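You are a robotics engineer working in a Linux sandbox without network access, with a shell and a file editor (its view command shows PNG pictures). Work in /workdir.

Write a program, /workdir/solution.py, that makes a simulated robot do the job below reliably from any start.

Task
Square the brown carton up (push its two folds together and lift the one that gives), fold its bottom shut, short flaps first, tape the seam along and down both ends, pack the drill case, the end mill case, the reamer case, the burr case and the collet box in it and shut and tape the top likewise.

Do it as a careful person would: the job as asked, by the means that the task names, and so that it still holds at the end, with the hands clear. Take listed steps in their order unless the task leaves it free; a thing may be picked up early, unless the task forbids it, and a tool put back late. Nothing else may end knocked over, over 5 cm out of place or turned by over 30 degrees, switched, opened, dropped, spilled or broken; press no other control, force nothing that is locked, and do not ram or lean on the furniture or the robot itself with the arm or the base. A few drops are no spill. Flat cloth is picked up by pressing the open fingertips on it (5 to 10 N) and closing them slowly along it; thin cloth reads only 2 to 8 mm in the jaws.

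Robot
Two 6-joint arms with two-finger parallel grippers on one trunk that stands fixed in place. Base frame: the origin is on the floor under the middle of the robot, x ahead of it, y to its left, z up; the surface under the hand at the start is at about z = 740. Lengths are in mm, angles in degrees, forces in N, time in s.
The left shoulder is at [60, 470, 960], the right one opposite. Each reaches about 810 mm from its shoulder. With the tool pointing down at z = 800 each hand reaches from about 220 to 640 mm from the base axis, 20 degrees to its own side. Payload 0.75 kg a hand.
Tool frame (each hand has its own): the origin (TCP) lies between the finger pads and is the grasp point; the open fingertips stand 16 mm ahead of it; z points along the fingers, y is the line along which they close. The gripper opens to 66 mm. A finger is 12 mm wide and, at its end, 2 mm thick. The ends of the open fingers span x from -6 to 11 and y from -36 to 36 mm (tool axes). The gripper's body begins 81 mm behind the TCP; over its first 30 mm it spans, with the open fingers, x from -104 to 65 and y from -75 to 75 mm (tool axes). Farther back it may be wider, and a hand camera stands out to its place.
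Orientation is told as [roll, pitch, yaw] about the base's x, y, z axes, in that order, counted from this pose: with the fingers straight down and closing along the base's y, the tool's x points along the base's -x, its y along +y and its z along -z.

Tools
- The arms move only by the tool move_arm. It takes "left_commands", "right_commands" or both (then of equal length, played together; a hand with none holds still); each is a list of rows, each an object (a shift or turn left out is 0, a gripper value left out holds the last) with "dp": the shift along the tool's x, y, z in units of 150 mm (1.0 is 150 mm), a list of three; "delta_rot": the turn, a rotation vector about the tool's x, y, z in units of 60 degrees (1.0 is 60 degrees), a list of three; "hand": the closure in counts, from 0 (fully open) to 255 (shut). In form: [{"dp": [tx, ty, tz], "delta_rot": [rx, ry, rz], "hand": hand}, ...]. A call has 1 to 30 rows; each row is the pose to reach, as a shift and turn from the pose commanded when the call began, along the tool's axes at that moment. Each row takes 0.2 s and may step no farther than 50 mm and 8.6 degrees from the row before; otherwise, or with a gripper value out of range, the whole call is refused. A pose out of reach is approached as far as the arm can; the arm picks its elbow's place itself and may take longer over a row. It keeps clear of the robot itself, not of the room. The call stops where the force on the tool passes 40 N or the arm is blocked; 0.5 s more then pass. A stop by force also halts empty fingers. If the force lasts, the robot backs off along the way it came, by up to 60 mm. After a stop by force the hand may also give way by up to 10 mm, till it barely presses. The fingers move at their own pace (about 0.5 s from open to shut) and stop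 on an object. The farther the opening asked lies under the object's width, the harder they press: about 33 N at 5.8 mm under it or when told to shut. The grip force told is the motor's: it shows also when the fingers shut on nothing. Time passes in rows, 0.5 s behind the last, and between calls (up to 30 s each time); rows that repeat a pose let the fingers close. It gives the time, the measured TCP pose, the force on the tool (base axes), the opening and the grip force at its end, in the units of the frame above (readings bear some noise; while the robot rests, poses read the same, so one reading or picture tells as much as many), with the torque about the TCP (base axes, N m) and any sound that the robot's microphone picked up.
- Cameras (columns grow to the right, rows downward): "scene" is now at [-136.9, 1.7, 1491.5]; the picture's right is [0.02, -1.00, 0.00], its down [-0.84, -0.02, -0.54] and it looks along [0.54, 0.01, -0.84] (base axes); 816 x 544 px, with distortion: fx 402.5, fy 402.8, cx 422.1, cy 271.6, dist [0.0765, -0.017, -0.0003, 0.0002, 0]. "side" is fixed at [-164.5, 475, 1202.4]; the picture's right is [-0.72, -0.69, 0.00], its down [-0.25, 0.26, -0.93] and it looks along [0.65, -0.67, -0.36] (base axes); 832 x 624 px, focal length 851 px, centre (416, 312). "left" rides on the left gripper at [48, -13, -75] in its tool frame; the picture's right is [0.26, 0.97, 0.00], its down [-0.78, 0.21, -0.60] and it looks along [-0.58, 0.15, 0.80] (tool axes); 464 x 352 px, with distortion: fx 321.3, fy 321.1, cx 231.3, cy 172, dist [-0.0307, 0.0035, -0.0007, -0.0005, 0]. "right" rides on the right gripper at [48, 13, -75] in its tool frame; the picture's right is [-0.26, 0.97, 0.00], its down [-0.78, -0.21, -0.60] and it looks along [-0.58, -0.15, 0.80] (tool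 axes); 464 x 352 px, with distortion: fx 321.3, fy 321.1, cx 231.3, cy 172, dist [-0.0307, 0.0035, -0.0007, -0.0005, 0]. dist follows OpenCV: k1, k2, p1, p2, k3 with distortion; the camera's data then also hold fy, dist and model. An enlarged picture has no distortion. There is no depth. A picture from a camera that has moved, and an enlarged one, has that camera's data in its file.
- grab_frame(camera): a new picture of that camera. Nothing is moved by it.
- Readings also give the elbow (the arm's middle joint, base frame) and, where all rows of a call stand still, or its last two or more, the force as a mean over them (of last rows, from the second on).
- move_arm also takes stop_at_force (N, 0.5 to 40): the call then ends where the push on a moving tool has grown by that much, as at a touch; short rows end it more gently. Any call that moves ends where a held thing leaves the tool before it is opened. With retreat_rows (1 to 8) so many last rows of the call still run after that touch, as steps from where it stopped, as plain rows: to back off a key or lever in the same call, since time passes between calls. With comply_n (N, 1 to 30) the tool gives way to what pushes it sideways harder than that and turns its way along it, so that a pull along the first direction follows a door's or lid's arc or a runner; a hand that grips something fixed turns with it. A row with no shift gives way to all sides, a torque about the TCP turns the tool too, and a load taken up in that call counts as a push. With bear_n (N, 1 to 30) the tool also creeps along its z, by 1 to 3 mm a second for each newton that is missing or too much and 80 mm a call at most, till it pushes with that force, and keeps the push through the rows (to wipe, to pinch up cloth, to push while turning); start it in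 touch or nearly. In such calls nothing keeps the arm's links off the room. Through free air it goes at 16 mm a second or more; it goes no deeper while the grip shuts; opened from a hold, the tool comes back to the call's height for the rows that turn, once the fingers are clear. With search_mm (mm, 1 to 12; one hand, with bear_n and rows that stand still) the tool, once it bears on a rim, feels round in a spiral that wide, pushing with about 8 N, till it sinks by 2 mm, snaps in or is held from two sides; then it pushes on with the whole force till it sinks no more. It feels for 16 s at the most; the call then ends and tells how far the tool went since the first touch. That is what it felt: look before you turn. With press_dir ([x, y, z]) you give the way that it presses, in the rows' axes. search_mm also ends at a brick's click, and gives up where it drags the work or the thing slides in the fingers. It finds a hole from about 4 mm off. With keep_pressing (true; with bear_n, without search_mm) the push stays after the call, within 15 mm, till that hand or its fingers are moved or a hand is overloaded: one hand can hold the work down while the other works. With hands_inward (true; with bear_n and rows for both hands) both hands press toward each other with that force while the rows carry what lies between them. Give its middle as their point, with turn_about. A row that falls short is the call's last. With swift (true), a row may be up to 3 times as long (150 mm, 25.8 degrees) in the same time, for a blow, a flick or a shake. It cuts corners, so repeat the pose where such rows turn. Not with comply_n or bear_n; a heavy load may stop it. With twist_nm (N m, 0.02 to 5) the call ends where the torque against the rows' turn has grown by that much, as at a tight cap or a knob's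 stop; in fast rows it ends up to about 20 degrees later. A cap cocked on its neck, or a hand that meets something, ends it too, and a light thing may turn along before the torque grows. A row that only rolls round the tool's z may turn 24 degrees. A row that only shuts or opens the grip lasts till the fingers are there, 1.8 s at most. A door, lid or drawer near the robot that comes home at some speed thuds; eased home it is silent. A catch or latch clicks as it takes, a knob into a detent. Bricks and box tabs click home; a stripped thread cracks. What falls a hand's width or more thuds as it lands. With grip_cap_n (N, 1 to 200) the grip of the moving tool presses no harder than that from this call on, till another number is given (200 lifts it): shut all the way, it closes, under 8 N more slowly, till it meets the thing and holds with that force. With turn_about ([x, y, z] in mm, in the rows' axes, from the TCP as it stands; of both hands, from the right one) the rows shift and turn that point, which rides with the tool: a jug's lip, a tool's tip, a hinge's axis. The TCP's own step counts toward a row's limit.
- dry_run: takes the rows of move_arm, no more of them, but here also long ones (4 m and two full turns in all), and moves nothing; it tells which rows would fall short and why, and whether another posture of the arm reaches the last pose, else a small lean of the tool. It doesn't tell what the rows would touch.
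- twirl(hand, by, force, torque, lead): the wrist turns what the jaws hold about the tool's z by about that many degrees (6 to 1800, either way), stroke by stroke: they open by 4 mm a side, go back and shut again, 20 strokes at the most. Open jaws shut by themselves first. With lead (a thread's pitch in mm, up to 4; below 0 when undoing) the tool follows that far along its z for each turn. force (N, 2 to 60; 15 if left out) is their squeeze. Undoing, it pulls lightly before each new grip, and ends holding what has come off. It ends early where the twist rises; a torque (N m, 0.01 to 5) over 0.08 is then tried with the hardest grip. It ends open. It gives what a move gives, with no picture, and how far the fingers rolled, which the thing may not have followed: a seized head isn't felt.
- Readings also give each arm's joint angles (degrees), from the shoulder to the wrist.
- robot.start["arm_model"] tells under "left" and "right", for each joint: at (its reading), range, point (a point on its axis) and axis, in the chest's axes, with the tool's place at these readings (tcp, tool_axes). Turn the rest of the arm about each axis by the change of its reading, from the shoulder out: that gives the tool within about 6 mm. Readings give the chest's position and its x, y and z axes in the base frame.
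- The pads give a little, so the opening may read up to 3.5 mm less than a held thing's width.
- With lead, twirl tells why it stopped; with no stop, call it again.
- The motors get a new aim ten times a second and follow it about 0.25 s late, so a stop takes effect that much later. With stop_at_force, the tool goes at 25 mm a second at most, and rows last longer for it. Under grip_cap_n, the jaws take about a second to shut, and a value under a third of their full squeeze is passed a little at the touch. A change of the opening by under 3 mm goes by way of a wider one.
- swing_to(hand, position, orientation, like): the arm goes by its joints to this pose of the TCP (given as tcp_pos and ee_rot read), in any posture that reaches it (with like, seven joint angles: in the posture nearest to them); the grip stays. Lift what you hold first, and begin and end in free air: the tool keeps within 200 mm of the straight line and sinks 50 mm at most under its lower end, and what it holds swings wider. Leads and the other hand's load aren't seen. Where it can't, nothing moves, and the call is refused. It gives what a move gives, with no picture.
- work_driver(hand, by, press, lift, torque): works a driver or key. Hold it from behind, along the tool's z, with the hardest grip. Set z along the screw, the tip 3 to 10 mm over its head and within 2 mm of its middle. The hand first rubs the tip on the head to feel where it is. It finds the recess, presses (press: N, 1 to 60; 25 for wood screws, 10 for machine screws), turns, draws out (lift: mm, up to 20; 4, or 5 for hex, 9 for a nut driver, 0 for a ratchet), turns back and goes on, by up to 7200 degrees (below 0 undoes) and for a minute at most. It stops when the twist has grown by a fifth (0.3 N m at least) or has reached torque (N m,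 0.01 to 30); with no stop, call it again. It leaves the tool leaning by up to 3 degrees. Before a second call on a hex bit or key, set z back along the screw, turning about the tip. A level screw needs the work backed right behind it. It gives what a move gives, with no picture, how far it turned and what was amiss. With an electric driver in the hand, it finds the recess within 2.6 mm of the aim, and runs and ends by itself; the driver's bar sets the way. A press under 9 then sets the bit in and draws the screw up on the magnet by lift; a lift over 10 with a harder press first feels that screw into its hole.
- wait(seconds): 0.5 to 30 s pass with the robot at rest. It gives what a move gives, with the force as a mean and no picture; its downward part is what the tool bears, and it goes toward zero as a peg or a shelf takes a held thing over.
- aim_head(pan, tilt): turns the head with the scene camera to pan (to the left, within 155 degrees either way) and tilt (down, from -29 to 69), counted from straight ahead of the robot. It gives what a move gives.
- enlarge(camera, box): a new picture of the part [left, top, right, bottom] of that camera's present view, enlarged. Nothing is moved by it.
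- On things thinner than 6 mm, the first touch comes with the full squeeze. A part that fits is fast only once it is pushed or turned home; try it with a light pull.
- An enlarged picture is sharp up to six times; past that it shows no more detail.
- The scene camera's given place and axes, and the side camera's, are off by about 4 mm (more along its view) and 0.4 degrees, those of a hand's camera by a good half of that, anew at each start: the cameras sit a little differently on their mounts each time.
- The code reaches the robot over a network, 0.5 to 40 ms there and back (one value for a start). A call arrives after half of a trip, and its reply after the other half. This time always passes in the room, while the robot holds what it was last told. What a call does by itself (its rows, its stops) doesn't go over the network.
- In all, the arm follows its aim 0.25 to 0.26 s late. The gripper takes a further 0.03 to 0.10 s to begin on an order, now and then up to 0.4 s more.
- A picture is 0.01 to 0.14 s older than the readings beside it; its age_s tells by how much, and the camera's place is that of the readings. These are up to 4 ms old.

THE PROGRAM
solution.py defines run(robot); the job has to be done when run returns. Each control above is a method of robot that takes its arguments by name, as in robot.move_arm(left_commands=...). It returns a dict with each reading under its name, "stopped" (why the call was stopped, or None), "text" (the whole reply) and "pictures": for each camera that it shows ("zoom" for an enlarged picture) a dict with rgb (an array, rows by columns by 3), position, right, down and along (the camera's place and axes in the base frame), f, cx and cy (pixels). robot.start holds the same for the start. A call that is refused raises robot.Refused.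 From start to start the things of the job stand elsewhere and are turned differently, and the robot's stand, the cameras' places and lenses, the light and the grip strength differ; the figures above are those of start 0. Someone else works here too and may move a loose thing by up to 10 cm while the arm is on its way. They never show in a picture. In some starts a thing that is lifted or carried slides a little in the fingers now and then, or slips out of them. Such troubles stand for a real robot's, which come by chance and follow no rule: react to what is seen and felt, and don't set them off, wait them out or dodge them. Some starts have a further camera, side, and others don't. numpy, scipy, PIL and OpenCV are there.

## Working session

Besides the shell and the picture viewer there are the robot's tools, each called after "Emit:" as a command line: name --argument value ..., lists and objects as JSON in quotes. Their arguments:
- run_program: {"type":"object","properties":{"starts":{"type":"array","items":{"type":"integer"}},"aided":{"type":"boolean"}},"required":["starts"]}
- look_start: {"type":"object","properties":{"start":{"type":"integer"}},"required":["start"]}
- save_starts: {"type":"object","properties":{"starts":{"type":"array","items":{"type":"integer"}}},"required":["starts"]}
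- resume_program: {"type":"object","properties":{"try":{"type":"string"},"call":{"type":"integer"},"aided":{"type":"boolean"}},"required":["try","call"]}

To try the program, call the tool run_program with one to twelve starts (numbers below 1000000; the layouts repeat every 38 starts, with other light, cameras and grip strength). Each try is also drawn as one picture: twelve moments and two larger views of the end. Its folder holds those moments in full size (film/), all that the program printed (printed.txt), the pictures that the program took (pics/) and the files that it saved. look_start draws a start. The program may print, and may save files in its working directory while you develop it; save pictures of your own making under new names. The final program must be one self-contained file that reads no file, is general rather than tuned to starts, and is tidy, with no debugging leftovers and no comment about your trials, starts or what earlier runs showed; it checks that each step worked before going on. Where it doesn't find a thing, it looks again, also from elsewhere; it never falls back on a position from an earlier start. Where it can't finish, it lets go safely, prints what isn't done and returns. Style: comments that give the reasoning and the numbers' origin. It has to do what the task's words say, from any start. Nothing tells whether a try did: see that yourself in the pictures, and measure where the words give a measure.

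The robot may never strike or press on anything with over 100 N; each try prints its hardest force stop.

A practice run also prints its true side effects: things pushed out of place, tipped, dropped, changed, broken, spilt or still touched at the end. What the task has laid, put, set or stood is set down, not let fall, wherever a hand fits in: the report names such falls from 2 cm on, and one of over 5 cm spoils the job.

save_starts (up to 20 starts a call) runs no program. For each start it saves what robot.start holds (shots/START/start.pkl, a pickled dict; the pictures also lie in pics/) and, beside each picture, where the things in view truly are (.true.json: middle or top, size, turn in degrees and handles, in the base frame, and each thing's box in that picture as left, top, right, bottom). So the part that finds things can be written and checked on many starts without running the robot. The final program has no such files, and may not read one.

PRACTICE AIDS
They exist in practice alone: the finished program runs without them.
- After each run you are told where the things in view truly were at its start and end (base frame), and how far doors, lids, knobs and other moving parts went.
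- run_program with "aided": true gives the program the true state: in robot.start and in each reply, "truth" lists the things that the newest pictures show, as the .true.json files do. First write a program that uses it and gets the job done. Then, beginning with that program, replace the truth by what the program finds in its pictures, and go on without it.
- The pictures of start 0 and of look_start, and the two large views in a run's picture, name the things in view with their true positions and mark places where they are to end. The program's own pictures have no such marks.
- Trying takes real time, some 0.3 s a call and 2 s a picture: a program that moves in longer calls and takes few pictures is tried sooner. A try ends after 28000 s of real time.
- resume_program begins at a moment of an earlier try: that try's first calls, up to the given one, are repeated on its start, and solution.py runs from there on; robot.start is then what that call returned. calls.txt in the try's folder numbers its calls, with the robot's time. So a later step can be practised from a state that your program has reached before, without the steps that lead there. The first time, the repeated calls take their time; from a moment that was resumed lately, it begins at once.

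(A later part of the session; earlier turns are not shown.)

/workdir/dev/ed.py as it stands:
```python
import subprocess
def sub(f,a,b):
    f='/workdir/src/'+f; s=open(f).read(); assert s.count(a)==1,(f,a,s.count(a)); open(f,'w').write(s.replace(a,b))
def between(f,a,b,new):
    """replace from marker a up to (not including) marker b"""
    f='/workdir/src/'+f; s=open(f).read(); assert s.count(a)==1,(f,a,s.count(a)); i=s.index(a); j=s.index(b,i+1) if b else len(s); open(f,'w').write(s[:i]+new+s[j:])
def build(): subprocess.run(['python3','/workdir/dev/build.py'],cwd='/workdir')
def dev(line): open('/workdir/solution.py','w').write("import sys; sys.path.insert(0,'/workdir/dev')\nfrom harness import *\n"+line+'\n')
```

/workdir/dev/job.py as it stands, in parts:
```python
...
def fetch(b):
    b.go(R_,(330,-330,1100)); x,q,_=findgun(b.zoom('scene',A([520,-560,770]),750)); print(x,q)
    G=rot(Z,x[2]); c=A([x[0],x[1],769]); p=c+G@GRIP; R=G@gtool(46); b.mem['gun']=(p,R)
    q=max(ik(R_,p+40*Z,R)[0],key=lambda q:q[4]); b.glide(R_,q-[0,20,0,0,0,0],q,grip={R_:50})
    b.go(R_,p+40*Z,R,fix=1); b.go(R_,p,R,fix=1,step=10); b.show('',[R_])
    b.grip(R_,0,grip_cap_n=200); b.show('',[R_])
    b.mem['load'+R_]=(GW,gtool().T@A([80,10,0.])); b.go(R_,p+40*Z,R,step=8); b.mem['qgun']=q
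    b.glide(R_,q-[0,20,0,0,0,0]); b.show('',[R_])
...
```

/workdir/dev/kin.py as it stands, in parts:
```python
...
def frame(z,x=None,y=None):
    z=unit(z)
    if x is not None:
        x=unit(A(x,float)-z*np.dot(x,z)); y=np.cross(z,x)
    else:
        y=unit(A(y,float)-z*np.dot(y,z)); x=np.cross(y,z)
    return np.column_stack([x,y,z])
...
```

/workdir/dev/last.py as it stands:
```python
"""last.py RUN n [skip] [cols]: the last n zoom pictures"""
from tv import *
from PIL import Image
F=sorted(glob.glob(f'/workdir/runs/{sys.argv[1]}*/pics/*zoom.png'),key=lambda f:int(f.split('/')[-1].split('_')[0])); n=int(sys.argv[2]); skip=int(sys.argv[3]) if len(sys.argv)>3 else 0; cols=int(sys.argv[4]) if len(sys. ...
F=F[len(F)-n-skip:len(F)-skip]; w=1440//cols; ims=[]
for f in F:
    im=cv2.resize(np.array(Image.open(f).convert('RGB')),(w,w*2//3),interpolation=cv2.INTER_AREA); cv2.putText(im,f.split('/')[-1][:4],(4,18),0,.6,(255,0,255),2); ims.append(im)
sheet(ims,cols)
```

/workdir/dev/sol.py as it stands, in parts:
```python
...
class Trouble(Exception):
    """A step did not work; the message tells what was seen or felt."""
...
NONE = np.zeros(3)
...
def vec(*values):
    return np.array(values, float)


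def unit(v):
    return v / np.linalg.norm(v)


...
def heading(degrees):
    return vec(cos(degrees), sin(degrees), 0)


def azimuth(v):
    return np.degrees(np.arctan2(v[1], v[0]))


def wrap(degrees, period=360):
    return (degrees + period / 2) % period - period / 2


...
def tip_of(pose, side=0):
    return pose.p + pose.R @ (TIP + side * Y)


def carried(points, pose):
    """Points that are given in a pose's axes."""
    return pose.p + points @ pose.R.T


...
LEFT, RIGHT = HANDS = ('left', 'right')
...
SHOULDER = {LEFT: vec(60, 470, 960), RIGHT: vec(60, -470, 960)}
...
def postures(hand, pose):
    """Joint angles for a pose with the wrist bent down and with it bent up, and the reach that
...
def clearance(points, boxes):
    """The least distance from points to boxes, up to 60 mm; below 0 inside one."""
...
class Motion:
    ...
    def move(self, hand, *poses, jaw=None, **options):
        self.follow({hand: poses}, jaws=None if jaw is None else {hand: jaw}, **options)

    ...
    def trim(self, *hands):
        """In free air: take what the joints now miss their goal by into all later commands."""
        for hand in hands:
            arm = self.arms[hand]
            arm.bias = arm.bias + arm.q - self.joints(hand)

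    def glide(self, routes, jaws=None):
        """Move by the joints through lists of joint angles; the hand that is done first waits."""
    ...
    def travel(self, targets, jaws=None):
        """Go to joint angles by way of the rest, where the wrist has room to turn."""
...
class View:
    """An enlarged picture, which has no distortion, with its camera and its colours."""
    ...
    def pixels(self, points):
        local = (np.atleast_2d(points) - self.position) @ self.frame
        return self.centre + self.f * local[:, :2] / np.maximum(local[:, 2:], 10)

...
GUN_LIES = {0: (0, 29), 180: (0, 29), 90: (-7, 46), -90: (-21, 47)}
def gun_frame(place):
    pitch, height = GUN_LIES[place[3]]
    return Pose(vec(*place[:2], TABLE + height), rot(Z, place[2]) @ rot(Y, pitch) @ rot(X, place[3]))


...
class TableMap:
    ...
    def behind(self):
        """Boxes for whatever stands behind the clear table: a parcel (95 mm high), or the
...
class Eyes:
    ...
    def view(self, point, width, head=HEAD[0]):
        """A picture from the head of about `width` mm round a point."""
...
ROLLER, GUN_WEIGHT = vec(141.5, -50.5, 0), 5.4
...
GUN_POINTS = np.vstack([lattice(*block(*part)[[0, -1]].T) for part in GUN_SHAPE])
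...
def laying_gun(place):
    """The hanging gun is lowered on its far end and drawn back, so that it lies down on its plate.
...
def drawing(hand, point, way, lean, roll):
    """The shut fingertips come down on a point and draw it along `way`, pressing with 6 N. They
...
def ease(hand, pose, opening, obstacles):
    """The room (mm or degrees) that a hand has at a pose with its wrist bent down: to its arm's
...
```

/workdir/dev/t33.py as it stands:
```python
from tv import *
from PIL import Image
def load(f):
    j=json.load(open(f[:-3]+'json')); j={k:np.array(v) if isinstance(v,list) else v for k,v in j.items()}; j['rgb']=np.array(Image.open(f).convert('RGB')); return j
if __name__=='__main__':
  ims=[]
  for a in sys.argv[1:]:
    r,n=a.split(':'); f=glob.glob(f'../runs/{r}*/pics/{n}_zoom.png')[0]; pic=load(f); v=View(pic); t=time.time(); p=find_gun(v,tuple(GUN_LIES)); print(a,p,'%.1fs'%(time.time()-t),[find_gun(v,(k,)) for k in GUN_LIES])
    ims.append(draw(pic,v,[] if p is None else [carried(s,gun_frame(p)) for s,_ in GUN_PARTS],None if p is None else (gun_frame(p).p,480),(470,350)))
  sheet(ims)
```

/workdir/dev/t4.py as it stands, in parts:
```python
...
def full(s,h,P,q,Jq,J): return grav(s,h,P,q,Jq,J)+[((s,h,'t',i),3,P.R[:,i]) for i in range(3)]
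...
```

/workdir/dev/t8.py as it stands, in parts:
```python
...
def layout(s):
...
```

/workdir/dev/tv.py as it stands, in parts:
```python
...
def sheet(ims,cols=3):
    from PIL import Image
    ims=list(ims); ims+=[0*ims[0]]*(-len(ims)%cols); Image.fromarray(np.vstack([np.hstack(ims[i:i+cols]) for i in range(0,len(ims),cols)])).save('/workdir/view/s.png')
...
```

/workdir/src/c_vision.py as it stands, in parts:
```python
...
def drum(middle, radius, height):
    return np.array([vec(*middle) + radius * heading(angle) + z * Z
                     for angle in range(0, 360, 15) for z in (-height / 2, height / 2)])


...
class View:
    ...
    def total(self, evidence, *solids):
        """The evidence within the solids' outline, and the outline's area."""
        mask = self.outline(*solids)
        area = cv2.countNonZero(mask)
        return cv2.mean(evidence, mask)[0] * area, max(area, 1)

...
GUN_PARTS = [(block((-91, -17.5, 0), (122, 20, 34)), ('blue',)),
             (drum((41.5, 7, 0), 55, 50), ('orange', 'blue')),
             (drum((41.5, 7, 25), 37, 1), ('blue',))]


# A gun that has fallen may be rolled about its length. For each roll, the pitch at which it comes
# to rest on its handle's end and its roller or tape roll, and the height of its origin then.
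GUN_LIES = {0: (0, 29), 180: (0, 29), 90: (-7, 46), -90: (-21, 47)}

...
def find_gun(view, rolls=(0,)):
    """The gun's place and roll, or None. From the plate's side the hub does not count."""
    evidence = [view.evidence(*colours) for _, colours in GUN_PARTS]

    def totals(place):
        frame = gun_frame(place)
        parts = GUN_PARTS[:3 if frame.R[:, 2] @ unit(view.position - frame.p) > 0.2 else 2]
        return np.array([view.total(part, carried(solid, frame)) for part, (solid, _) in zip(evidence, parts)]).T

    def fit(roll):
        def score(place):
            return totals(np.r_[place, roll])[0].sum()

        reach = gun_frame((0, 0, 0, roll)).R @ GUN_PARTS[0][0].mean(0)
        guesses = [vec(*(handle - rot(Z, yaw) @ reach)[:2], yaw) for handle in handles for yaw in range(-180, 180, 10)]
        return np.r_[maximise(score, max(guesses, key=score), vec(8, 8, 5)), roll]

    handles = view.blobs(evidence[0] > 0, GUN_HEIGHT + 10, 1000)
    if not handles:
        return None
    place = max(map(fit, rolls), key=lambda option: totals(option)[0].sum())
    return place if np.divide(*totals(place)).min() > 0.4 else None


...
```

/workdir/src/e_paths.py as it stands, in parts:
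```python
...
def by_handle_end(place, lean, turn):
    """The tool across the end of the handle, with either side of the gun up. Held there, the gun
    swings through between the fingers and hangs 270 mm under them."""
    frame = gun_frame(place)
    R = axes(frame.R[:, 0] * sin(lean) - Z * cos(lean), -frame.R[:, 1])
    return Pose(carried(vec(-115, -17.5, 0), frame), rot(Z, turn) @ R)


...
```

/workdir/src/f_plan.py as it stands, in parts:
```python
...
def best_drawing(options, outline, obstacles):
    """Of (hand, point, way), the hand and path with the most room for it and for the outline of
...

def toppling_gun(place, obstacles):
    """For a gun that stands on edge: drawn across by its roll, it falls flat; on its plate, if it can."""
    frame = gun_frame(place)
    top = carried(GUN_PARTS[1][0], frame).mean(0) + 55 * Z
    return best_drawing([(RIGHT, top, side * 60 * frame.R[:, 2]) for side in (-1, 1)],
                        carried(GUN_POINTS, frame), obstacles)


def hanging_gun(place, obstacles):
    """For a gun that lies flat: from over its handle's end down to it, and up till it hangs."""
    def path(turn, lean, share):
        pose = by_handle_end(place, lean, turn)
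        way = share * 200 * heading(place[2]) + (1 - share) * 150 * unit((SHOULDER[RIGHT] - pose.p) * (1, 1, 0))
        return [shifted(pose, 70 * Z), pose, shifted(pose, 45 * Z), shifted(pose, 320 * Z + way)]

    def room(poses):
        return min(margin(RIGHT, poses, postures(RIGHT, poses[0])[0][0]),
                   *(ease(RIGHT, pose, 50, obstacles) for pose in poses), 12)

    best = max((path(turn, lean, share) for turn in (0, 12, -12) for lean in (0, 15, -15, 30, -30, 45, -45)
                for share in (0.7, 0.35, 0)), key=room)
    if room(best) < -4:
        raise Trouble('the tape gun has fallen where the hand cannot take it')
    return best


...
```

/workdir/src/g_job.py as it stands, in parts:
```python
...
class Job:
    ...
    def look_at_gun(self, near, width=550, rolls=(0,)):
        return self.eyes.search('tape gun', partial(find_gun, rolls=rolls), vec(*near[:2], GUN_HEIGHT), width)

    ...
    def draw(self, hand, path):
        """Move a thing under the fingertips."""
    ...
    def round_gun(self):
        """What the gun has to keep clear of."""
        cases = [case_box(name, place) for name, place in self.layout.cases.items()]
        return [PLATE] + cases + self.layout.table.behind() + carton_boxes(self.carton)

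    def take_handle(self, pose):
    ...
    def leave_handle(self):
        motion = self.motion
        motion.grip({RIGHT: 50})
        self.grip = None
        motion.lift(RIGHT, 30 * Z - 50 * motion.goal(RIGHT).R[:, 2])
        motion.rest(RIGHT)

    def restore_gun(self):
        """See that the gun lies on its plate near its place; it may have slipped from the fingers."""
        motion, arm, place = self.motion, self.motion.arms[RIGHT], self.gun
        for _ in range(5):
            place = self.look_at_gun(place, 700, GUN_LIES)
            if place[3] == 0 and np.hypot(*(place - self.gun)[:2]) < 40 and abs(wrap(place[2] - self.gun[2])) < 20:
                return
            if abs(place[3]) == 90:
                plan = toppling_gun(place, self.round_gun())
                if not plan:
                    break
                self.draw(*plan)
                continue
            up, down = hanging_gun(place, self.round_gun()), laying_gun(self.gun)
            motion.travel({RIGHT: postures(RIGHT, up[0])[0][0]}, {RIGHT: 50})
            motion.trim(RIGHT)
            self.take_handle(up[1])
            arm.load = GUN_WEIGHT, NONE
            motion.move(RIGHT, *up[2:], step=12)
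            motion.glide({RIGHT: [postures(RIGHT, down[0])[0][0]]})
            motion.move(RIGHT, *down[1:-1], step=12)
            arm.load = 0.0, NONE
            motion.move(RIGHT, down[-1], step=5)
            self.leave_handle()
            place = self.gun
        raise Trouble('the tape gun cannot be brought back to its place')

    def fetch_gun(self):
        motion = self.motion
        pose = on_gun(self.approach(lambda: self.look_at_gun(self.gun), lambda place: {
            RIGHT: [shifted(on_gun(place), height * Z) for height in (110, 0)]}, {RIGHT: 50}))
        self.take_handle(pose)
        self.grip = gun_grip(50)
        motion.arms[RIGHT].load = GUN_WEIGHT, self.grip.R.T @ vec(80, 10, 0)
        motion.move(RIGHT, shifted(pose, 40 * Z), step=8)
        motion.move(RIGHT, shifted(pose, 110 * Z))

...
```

View /workdir/view/s.png

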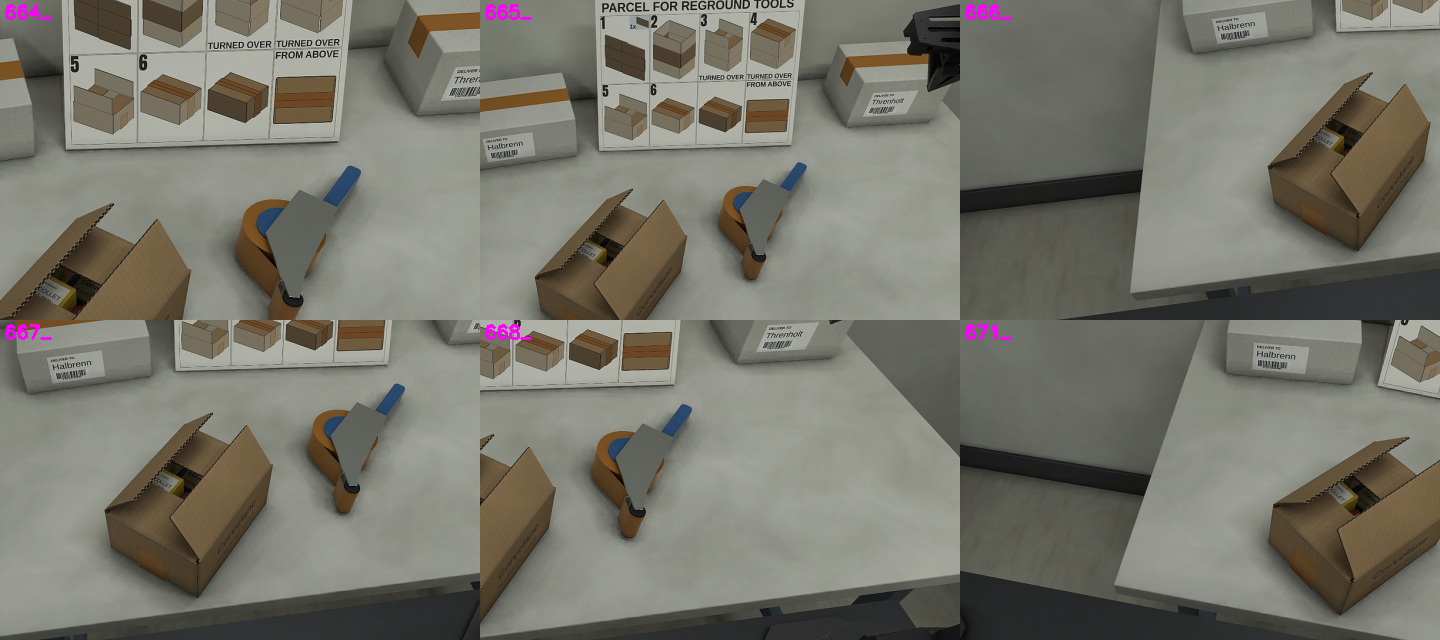

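```bash
cd /workdir/dev; cat > t35.py <<'EOF'
from t33 import *
pic=load('../runs/084_start47/pics/668_zoom.png'); v=View(pic); F=gun_frame(vec(520,-406,136,180))
g=np.dstack(np.meshgrid(np.arange(-180,180,.4),np.arange(-90,90,.4))); P=carried(np.dstack([g,np.full(g.shape[:2],-27)]).reshape(-1,3),F); px=np.float32(v.pixels(P)).reshape(*g.shape)
im=cv2.remap(pic['rgb'],px,None,cv2.INTER_CUBIC)
for x in range(-150,180,50): cv2.line(im,(int((x+180)/.4),0),(int((x+180)/.4),450),(255,0,255),1); cv2.putText(im,str(x),(int((x+180)/.4),14),0,.5,(255,0,255))
for y in range(-50,90,50): cv2.line(im,(0,int((y+90)/.4)),(900,int((y+90)/.4)),(255,0,255),1); cv2.putText(im,str(y),(0,int((y+90)/.4)),0,.5,(255,0,255))
sheet([im],1)
EOF
python3 t35.py
```

```text
(no output)
```

View /workdir/view/s.png

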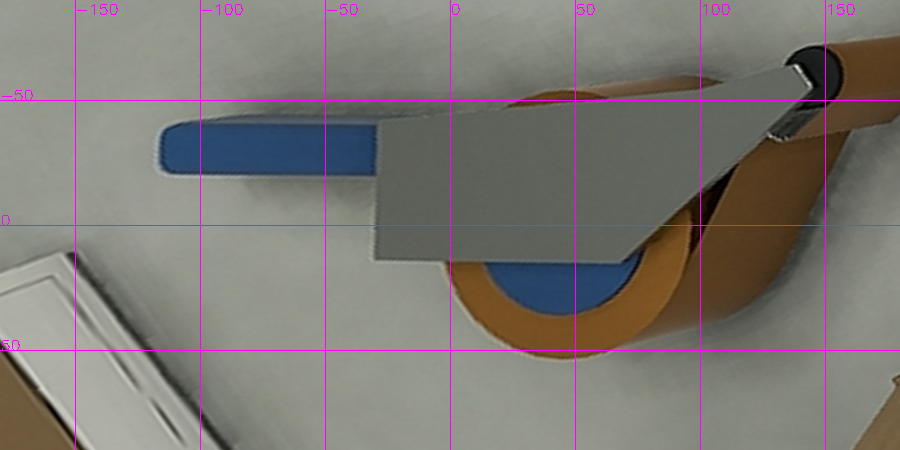

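```bash
cd /workdir/dev; python3 - <<'EOF'
from ed import *
sub('c_vision.py','''GUN_LIES = {0: (0, 29), 180: (0, 29),''','''GUN_LIES = {0: (0, 29), 180: (-4, 27),''')
sub('c_vision.py','''to rest on its handle's end and its roller or tape roll, and''','''to rest on its handle's end, and''')
sub('c_vision.py','''             (drum((41.5, 7, 25), 37, 1), ('blue',))]
''','''             (drum((41.5, 7, 25), 37, 1), ('blue',))]
GUN_PLATE = np.array([(-35, -33, -27), (-35, 23, -27), (64, 24, -27), (140, -46, -27), (134, -55, -27)])
''')
sub('c_vision.py','''From the plate's side the hub does not count."""''','''Seen from below, its grey plate hides the hub and more."""''')
sub('c_vision.py','''        parts = GUN_PARTS[:3 if frame.R[:, 2] @ unit(view.position - frame.p) > 0.2 else 2]
        return np.array([view.total(part, carried(solid, frame)) for part, (solid, _) in zip(evidence, parts)]).T
''','''        parts = [(part, carried(solid, frame)) for part, (solid, _) in zip(evidence, GUN_PARTS)]
        if frame.R[:, 2] @ unit(view.position - frame.p) > 0.1:
            return np.transpose([view.total(*part) for part in parts])
        plate = carried(GUN_PLATE, frame)
        return np.transpose([np.subtract(view.total(*part, plate), view.total(part[0], plate)) + (0, 1)
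                             for part in parts[:2]])
''')
sub('e_paths.py','''    return Pose(carried(vec(-115, -17.5, 0), frame), rot(Z, turn) @ R)''','''    return Pose(vec(*carried(vec(-115, -17.5, 0), frame)[:2], TABLE + 27), rot(Z, turn) @ R)''')
build()
EOF
python3 t33.py 083:652 082_start41:608 084:664 084:665 084:667 084:668
```

```text
083:652 [ 638.7 -369.2  102.4  -90. ] 1.5s [None, None, array([ 623.7, -384.7,  115.4,   90. ]), array([ 638.7, -369.2,  102.4,  -90. ])]
082_start41:608 [ 485.2 -402.1   12.4    0. ] 1.3s [array([ 485.2, -402.1,   12.4,    0. ]), array([ 489.9, -405.1,   34. ,  180. ]), None, None]
084:664 [ 508.3 -406.3  136.7  180. ] 1.2s [None, array([ 508.3, -406.3,  136.7,  180. ]), None, None]
084:665 [ 508.  -405.7  136.6  180. ] 1.2s [None, array([ 508. , -405.7,  136.6,  180. ]), None, None]
084:667 [ 508.5 -406.1  136.8  180. ] 1.2s [None, array([ 508.5, -406.1,  136.8,  180. ]), None, None]
084:668 [ 507.8 -406.   136.7  180. ] 1.3s [None, array([ 507.8, -406. ,  136.7,  180. ]), None, None]
```

View /workdir/view/s.png

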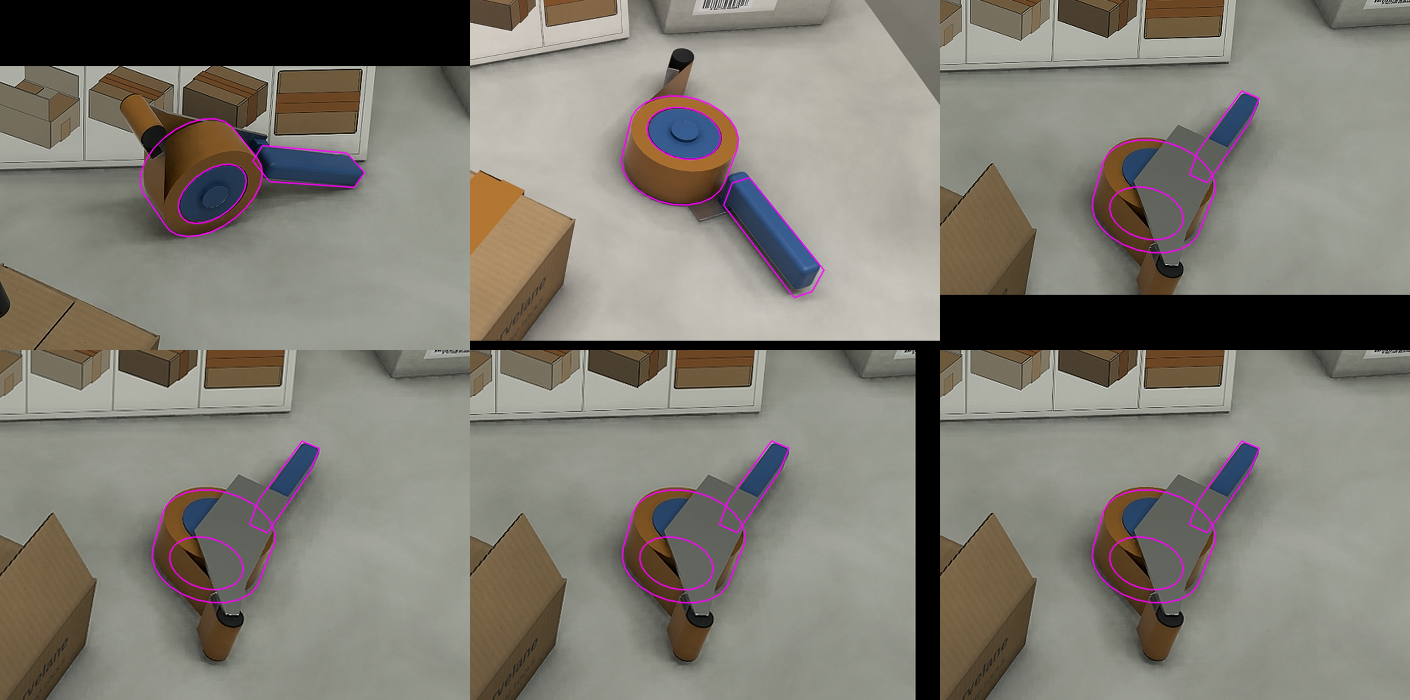

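Emit:
resume_program --try "083_start47" --call 577 --aided true

```text
start 47: the program ran to its end; ended at 1242 s after 22 calls; force stops 0; side effects: none; picture: runs/085_start47/film.png
truly, at the start (base frame, mm): brown carton middle [379.0, -353.0, 742.0], turned -15.0 degrees; drill case middle [381.0, -153.0, 751.0], turned 15.0 degrees; brown carton inside top [369.0, -394.0, 818.0], turned -15.0 degrees; end mill case middle [363.0, -45.0, 752.0], turned -16.0 degrees; reamer case middle [576.0, -154.0, 753.0], turned -114.0 degrees; burr case middle [456.0, 132.0, 750.0], turned 120.0 degrees; collet box middle [478.0, 7.0, 764.0], turned -91.0 degrees; brown carton left wall middle [355.0, -346.0, 748.0], turned to 2.0 degrees (shut 90.0, open 0.0); brown carton left bottom flap middle [334.0, -426.0, 748.0], turned to 0.0 degrees (shut 90.0, open 0.0); brown carton front bottom flap middle [357.0, -436.0, 742.0], turned to 0.0 degrees (shut 90.0, open 0.0); brown carton left top flap middle [376.0, -267.0, 748.0], turned to 0.0 degrees (shut 90.0, open 0.0); brown carton front top flap middle [401.0, -269.0, 742.0], turned to 0.0 degrees (shut 90.0, open 0.0); brown carton back wall middle [524.0, -391.0, 751.0], turned to 178.0 degrees (shut 90.0, open 0.0); brown carton back bottom flap middle [502.0, -474.0, 751.0], turned to 0.0 degrees (shut 90.0, open 0.0); brown carton back top flap middle [546.0, -308.0, 751.0], turned to 0.0 degrees (shut 90.0, open 0.0); brown carton right bottom flap middle [528.0, -477.0, 744.0], turned to -0.0 degrees (shut 90.0, open 0.0)
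truly, at the end (base frame, mm): brown carton middle [438.0, -41.0, 790.0], turned -42.0 degrees; drill case middle [437.0, -131.0, 758.0], turned -130.0 degrees; burr case middle [376.0, -113.0, 779.0], turned 45.0 degrees; collet box middle [418.0, -61.0, 793.0], turned -132.0 degrees; brown carton back top flap middle [354.0, -139.0, 868.0], turned to 38.7 degrees (shut 90.0, open 0.0); brown carton right top flap middle [435.0, -142.0, 835.0], turned to 88.0 degrees (shut 90.0, open 0.0); brown carton right wall middle [464.0, -167.0, 790.0], turned to 88.7 degrees (shut 90.0, open 0.0)
truly, parts that move: brown carton left wall turns from 90 (shut) to 0 (open) degrees: 2 at the start, 2 to 88.7 on the way, 88.7 at the end; brown carton left bottom flap turns from 90 (shut) to 0 (open) degrees: 0 at the start, 0 to 89.7 on the way, 89.7 at the end; brown carton front bottom flap turns from 90 (shut) to 0 (open) degrees: 0 at the start, 0 to 0 on the way, 0 at the end; brown carton left top flap turns from 90 (shut) to 0 (open) degrees: 0 at the start, 0 to 90 on the way, 87.5 at the end; brown carton front top flap turns from 90 (shut) to 0 (open) degrees: 0 at the start, 0 to 90.3 on the way, 42.3 at the end; brown carton back wall turns from 90 (shut) to 0 (open) degrees: 178 at the start, 91.3 to 178 on the way, 91.3 at the end; brown carton back bottom flap turns from 90 (shut) to 0 (open) degrees: 0 at the start, 0 to 90 on the way, 90 at the end; brown carton back top flap turns from 90 (shut) to 0 (open) degrees: 0 at the start, 0 to 90.1 on the way, 38.7 at the end
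```

```bash
cd /workdir/dev; sed -E "s/'(centre|yaw|tilt|handles)': //g" ../runs/085_start47/log.txt | cut -c1-200
```

```text
--- drop 1
[578] seen [ 415.6 -723.4    8.8    0. ] true None
[581] seen [ 415.1 -723.2    8.8    0. ] true ([423.0, -721.0, 769.0], 9.0, 0)
[598] seen [ 660.5 -298.6   76.7    0. ] true None
Traceback (most recent call last):
  File "/workdir/dev/harness.py", line 178, in run
    try: fn(job)
         ~~^^^^^
  File "/workdir/dev/x3.py", line 24, in fn
    print('--- drop',w); drop(job,w); job.restore_gun()
                                      ~~~~~~~~~~~~~~~^^
  File "/workdir/dev/sol.py", line 2089, in restore_gun
    up, down = hanging_gun(place, self.round_gun()), laying_gun(self.gun)
               ~~~~~~~~~~~^^^^^^^^^^^^^^^^^^^^^^^^^
  File "/workdir/dev/sol.py", line 1545, in hanging_gun
    raise Trouble('the tape gun has fallen where the hand cannot take it')
sol.Trouble: the tape gun has fallen where the hand cannot take it
== [599] END t=1236 cpu=9 heard 
    [438.0, -41.0, 790.0] -42.0 90 btf=38.7 rtf=88 rw=88.7
    true [388.  -98.9 789.9] yaw -42.0 up [ 0. -0.  1.] th 88.7 | seen [ 387.4 -100.8  137.4    0.5  838.    90.    90.    90.    90. ]
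```

```bash
cd /workdir/dev; python3 last.py 085 2 0 2; tail -12 ../runs/085_start47/calls.txt
```

```text
588 1217.8 s move_arm
589 1219.5 s move_arm
590 1220.6 s move_arm
591 1223.1 s wait
592 1224.1 s move_arm
593 1226.0 s move_arm
594 1228.2 s move_arm
595 1232.3 s move_arm
596 1236.3 s move_arm
597 1236.3 s enlarge
598 1239.4 s enlarge
599 1241.8 s enlarge
```

View /workdir/view/s.png

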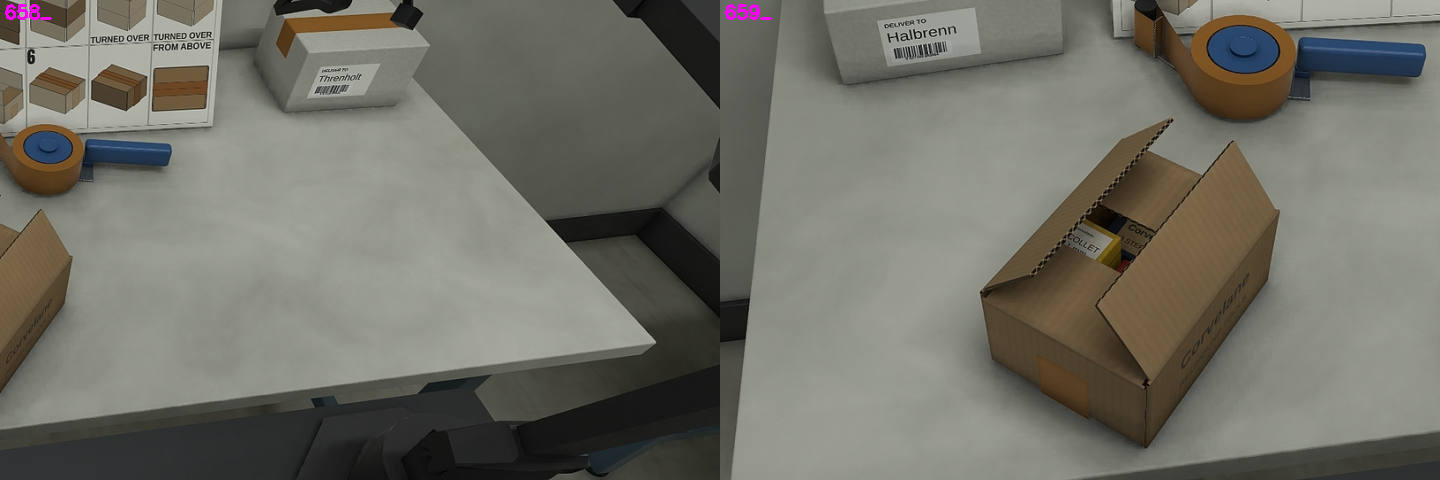

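```bash
cd /workdir/dev; python3 - <<'EOF'
from ed import *
between('f_plan.py','def toppling_gun(','def hanging_gun(','''def drawing_gun(place, obstacles):
    """A gun that stands on edge is drawn across by its roll and falls flat, on its plate if there
    is room. One that lies flat is drawn nearer by its handle."""
    frame = gun_frame(place)
    if abs(place[3]) == 90:
        point = carried(GUN_PARTS[1][0], frame).mean(0) + 55 * Z
        ways = [side * 60 * frame.R[:, 2] for side in (-1, 1)]
    else:
        point = carried(vec(-110, -17.5, 0), frame) + 12 * Z
        ways = [80 * heading(azimuth(SHOULDER[RIGHT] - point) + turn) for turn in (0, -30, 30, -60, 60)]
    return best_drawing([(RIGHT, point, way) for way in ways], carried(GUN_POINTS, frame), obstacles)


''')
sub('f_plan.py','''and up till it hangs."""''','''and up till it hangs;
    or None."""''')
sub('f_plan.py','''    if room(best) < -4:
        raise Trouble('the tape gun has fallen where the hand cannot take it')
    return best
''','''    return best if room(best) > -4 else None
''')
between('g_job.py','    def restore_gun(self):','    def fetch_gun(','''    def lay_gun_back(self, up):
        """Lift the gun along a path by its handle's end, and lay it on its plate in its place."""
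        motion, arm, down = self.motion, self.motion.arms[RIGHT], laying_gun(self.gun)
        motion.travel({RIGHT: postures(RIGHT, up[0])[0][0]}, {RIGHT: 50})
        motion.trim(RIGHT)
        self.take_handle(up[1])
        arm.load = GUN_WEIGHT, NONE
        motion.move(RIGHT, *up[2:], step=12)
        motion.glide({RIGHT: [postures(RIGHT, down[0])[0][0]]})
        motion.move(RIGHT, *down[1:-1], step=12)
        arm.load = 0.0, NONE
        motion.move(RIGHT, down[-1], step=5)
        self.leave_handle()

    def restore_gun(self):
        """See that the gun lies on its plate near its place; it may have slipped from the fingers."""
        for _ in range(6):
            place = self.look_at_gun(self.gun, 900, GUN_LIES)
            if place[3] == 0 and np.hypot(*(place - self.gun)[:2]) < 40 and abs(wrap(place[2] - self.gun[2])) < 20:
                return
            place = self.look_at_gun(place, 550, GUN_LIES)
            if up := abs(place[3]) != 90 and hanging_gun(place, self.round_gun()):
                self.lay_gun_back(up)
            elif plan := drawing_gun(place, self.round_gun()):
                self.draw(*plan)
            else:
                break
        raise Trouble('the tape gun cannot be brought back to its place')

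''')
build()
EOF
python3 - <<'EOF'
from tv import *
job=pickle.load(open('../runs/083_start47/fetch.pkl','rb'))[1]; O=job.round_gun()
for p in (vec(660.5,-298.6,76.7,0),vec(640,-350,100,180),vec(600,-250,140,0)):
    r=drawing_gun(p,O); print(hanging_gun(p,O) is not None,r and [tip_of(x) for x in r[1][2:4]])
EOF
```

```text
False [array([ 652.2, -409.7,  781. ]), array([ 579.2, -376.9,  781. ])]
True [array([ 641.8, -461.1,  771.3]), array([ 561.8, -462.3,  771.3])]
False [array([ 695.5, -307.3,  781. ]), array([ 639.6, -250.1,  781. ])]
```

Emit:
resume_program --try "083_start47" --call 577 --aided true

```text
start 47: the program ran to its end; ended at 1242 s after 21 calls; force stops 0; side effects: none; picture: runs/086_start47/film.png
truly, at the start (base frame, mm): brown carton middle [379.0, -353.0, 742.0], turned -15.0 degrees; drill case middle [381.0, -153.0, 751.0], turned 15.0 degrees; brown carton inside top [369.0, -394.0, 818.0], turned -15.0 degrees; end mill case middle [363.0, -45.0, 752.0], turned -16.0 degrees; reamer case middle [576.0, -154.0, 753.0], turned -114.0 degrees; burr case middle [456.0, 132.0, 750.0], turned 120.0 degrees; collet box middle [478.0, 7.0, 764.0], turned -91.0 degrees; brown carton left wall middle [355.0, -346.0, 748.0], turned to 2.0 degrees (shut 90.0, open 0.0); brown carton left bottom flap middle [334.0, -426.0, 748.0], turned to 0.0 degrees (shut 90.0, open 0.0); brown carton front bottom flap middle [357.0, -436.0, 742.0], turned to 0.0 degrees (shut 90.0, open 0.0); brown carton left top flap middle [376.0, -267.0, 748.0], turned to 0.0 degrees (shut 90.0, open 0.0); brown carton front top flap middle [401.0, -269.0, 742.0], turned to 0.0 degrees (shut 90.0, open 0.0); brown carton back wall middle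 [524.0, -391.0, 751.0], turned to 178.0 degrees (shut 90.0, open 0.0); brown carton back bottom flap middle [502.0, -474.0, 751.0], turned to 0.0 degrees (shut 90.0, open 0.0); brown carton back top flap middle [546.0, -308.0, 751.0], turned to 0.0 degrees (shut 90.0, open 0.0); brown carton right bottom flap middle [528.0, -477.0, 744.0], turned to -0.0 degrees (shut 90.0, open 0.0)
truly, at the end (base frame, mm): brown carton middle [438.0, -41.0, 790.0], turned -42.0 degrees; drill case middle [437.0, -131.0, 758.0], turned -130.0 degrees; burr case middle [375.0, -113.0, 779.0], turned 45.0 degrees; collet box middle [418.0, -61.0, 793.0], turned -132.0 degrees; blue tape gun middle [641.0, -347.0, 789.0], turned 113.0 degrees; brown carton back top flap middle [354.0, -139.0, 868.0], turned to 38.7 degrees (shut 90.0, open 0.0); brown carton right top flap middle [435.0, -142.0, 835.0], turned to 88.0 degrees (shut 90.0, open 0.0); brown carton right wall middle [464.0, -167.0, 790.0], turned to 88.7 degrees (shut 90.0, open 0.0)
truly, parts that move: brown carton left wall turns from 90 (shut) to 0 (open) degrees: 2 at the start, 2 to 88.7 on the way, 88.7 at the end; brown carton left bottom flap turns from 90 (shut) to 0 (open) degrees: 0 at the start, 0 to 89.7 on the way, 89.7 at the end; brown carton front bottom flap turns from 90 (shut) to 0 (open) degrees: 0 at the start, 0 to 0 on the way, 0 at the end; brown carton left top flap turns from 90 (shut) to 0 (open) degrees: 0 at the start, 0 to 90 on the way, 87.5 at the end; brown carton front top flap turns from 90 (shut) to 0 (open) degrees: 0 at the start, 0 to 90.3 on the way, 42.3 at the end; brown carton back wall turns from 90 (shut) to 0 (open) degrees: 178 at the start, 91.3 to 178 on the way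, 91.3 at the end; brown carton back bottom flap turns from 90 (shut) to 0 (open) degrees: 0 at the start, 0 to 90 on the way, 90 at the end; brown carton back top flap turns from 90 (shut) to 0 (open) degrees: 0 at the start, 0 to 90.1 on the way, 38.7 at the end
```

```bash
cd /workdir/dev; sed -E "s/'(centre|yaw|tilt|handles)': //g" ../runs/086_start47/log.txt | grep -v '^    [ ~]*[~^]' | cut -c1-200
```

```text
--- drop 1
[578] seen [ 415.1 -723.2    8.8    0. ] true None
[581] seen [ 415.1 -723.2    8.8    0. ] true ([423.0, -721.0, 769.0], 9.0, 0)
[596] seen [ 644.2 -355.6  114.8  -90. ] true ([641.0, -347.0, 789.0], 113.0, 90)
[597] seen [ 643.7 -356.4  114.4  -90. ] true ([641.0, -347.0, 789.0], 113.0, 90)
Traceback (most recent call last):
  File "/workdir/dev/harness.py", line 178, in run
    try: fn(job)
  File "/workdir/dev/x3.py", line 24, in fn
    print('--- drop',w); drop(job,w); job.restore_gun()
  File "/workdir/dev/sol.py", line 2107, in restore_gun
    raise Trouble('the tape gun cannot be brought back to its place')
sol.Trouble: the tape gun cannot be brought back to its place
== [598] END t=1235 cpu=10 heard 
    [438.0, -41.0, 790.0] -42.0 90 btf=38.7 rtf=88 rw=88.7
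    true [388.  -98.9 789.9] yaw -42.0 up [ 0. -0.  1.] th 88.7 | seen [ 387.4 -100.8  137.4    0.5  838.    90.    90.    90.    90. ]
```

```bash
cd /workdir/dev; python3 - <<'EOF'
from tv import *
job=pickle.load(open('../runs/083_start47/fetch.pkl','rb'))[1]; O=job.round_gun()
p=vec(643.7,-356.4,114.4,-90); F=gun_frame(p); G=carried(GUN_POINTS,F); point=carried(GUN_PARTS[1][0],F).mean(0)+55*Z
print(point,[(b.middle[:2]-(200,0)).round().tolist() for b in job.layout.table.behind()[::2]][8:24])
for s in (-1,1):
    w=s*60*F.R[:,2]; print(w,[clearance(G+k*w,O) for k in (0,.6,1)],[min(ease(RIGHT,x,0,O) for x in drawing(RIGHT,point,w,l,r)) for l in (20,30,38,44) for r in (0,90,-90)])
EOF
```

```text
[ 626.7 -318.8  850.3] [[708.0, -548.0], [680.0, -518.0], [680.0, -488.0], [685.0, -458.0], [690.0, -428.0], [692.0, -398.0], [698.0, -368.0], [700.0, -338.0], [705.0, -308.0], [708.0, -278.0], [715.0, -248.0], [715.0, -218.0], [720.0, -188.0], [730.0, -158.0], [735.0, -128.0], [745.0, -98.0]]
[54.6 24.8 -0. ] [np.float64(-14.918020861471973), np.float64(-14.678803391160898), np.float64(-14.978125273879357)] [np.float64(26.213781536063465), np.float64(26.459316844810072), np.float64(26.459316844809983), np.float64(21.18627822548583), np.float64(19.90784800868188), np.float64(19.992055250744215), np.float64(-103.44744874891164), np.float64(-104.0733127492656), np.float64(-103.96605035876283), np.float64(-107.82850210009384), np.float64(-107.39745703442195), np.float64(-107.19558010849829)]
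[-54.6 -24.8   0. ] [np.float64(-14.918020861471973), np.float64(-6.128599737753802), np.float64(12.766940372308454)] [np.float64(48.40729087000602), np.float64(51.00919303909245), np.float64(51.084156721347654), np.float64(44.9249420633585), np.float64(43.776631943338245), np.float64(43.776631943338245), np.float64(17.42967626780802), np.float64(16.29551125972486), np.float64(16.29551125972486), np.float64(-101.58465260324938), np.float64(-102.14956895534188), np.float64(-102.14956895534188)]
```

```bash
cd /workdir; ls; wc -l src/*.py; cat solution.py; ls runs | tail -20
```

```text
bak
dev
pics
runs
shots
solution.py
src
start0
tools
view
   234 src/a_model.py
   278 src/b_arms.py
   546 src/c_vision.py
   113 src/d_eyes.py
   283 src/e_paths.py
   216 src/f_plan.py
   710 src/g_job.py
  2380 total
import sys; sys.path.insert(0,'/workdir/dev')
from harness import *
from x3 import *
run=within_ck('083_start47/fetch.pkl',drops(1,0.5),gunwatch)
075_start54
075_start66
075_start69
076_start69
077_start53
077_start69
077_start80
077_start86
078_start53
079_start53
080_start53
081_start80
082_start41
082_start43
082_start46
082_start47
083_start47
084_start47
085_start47
086_start47
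```

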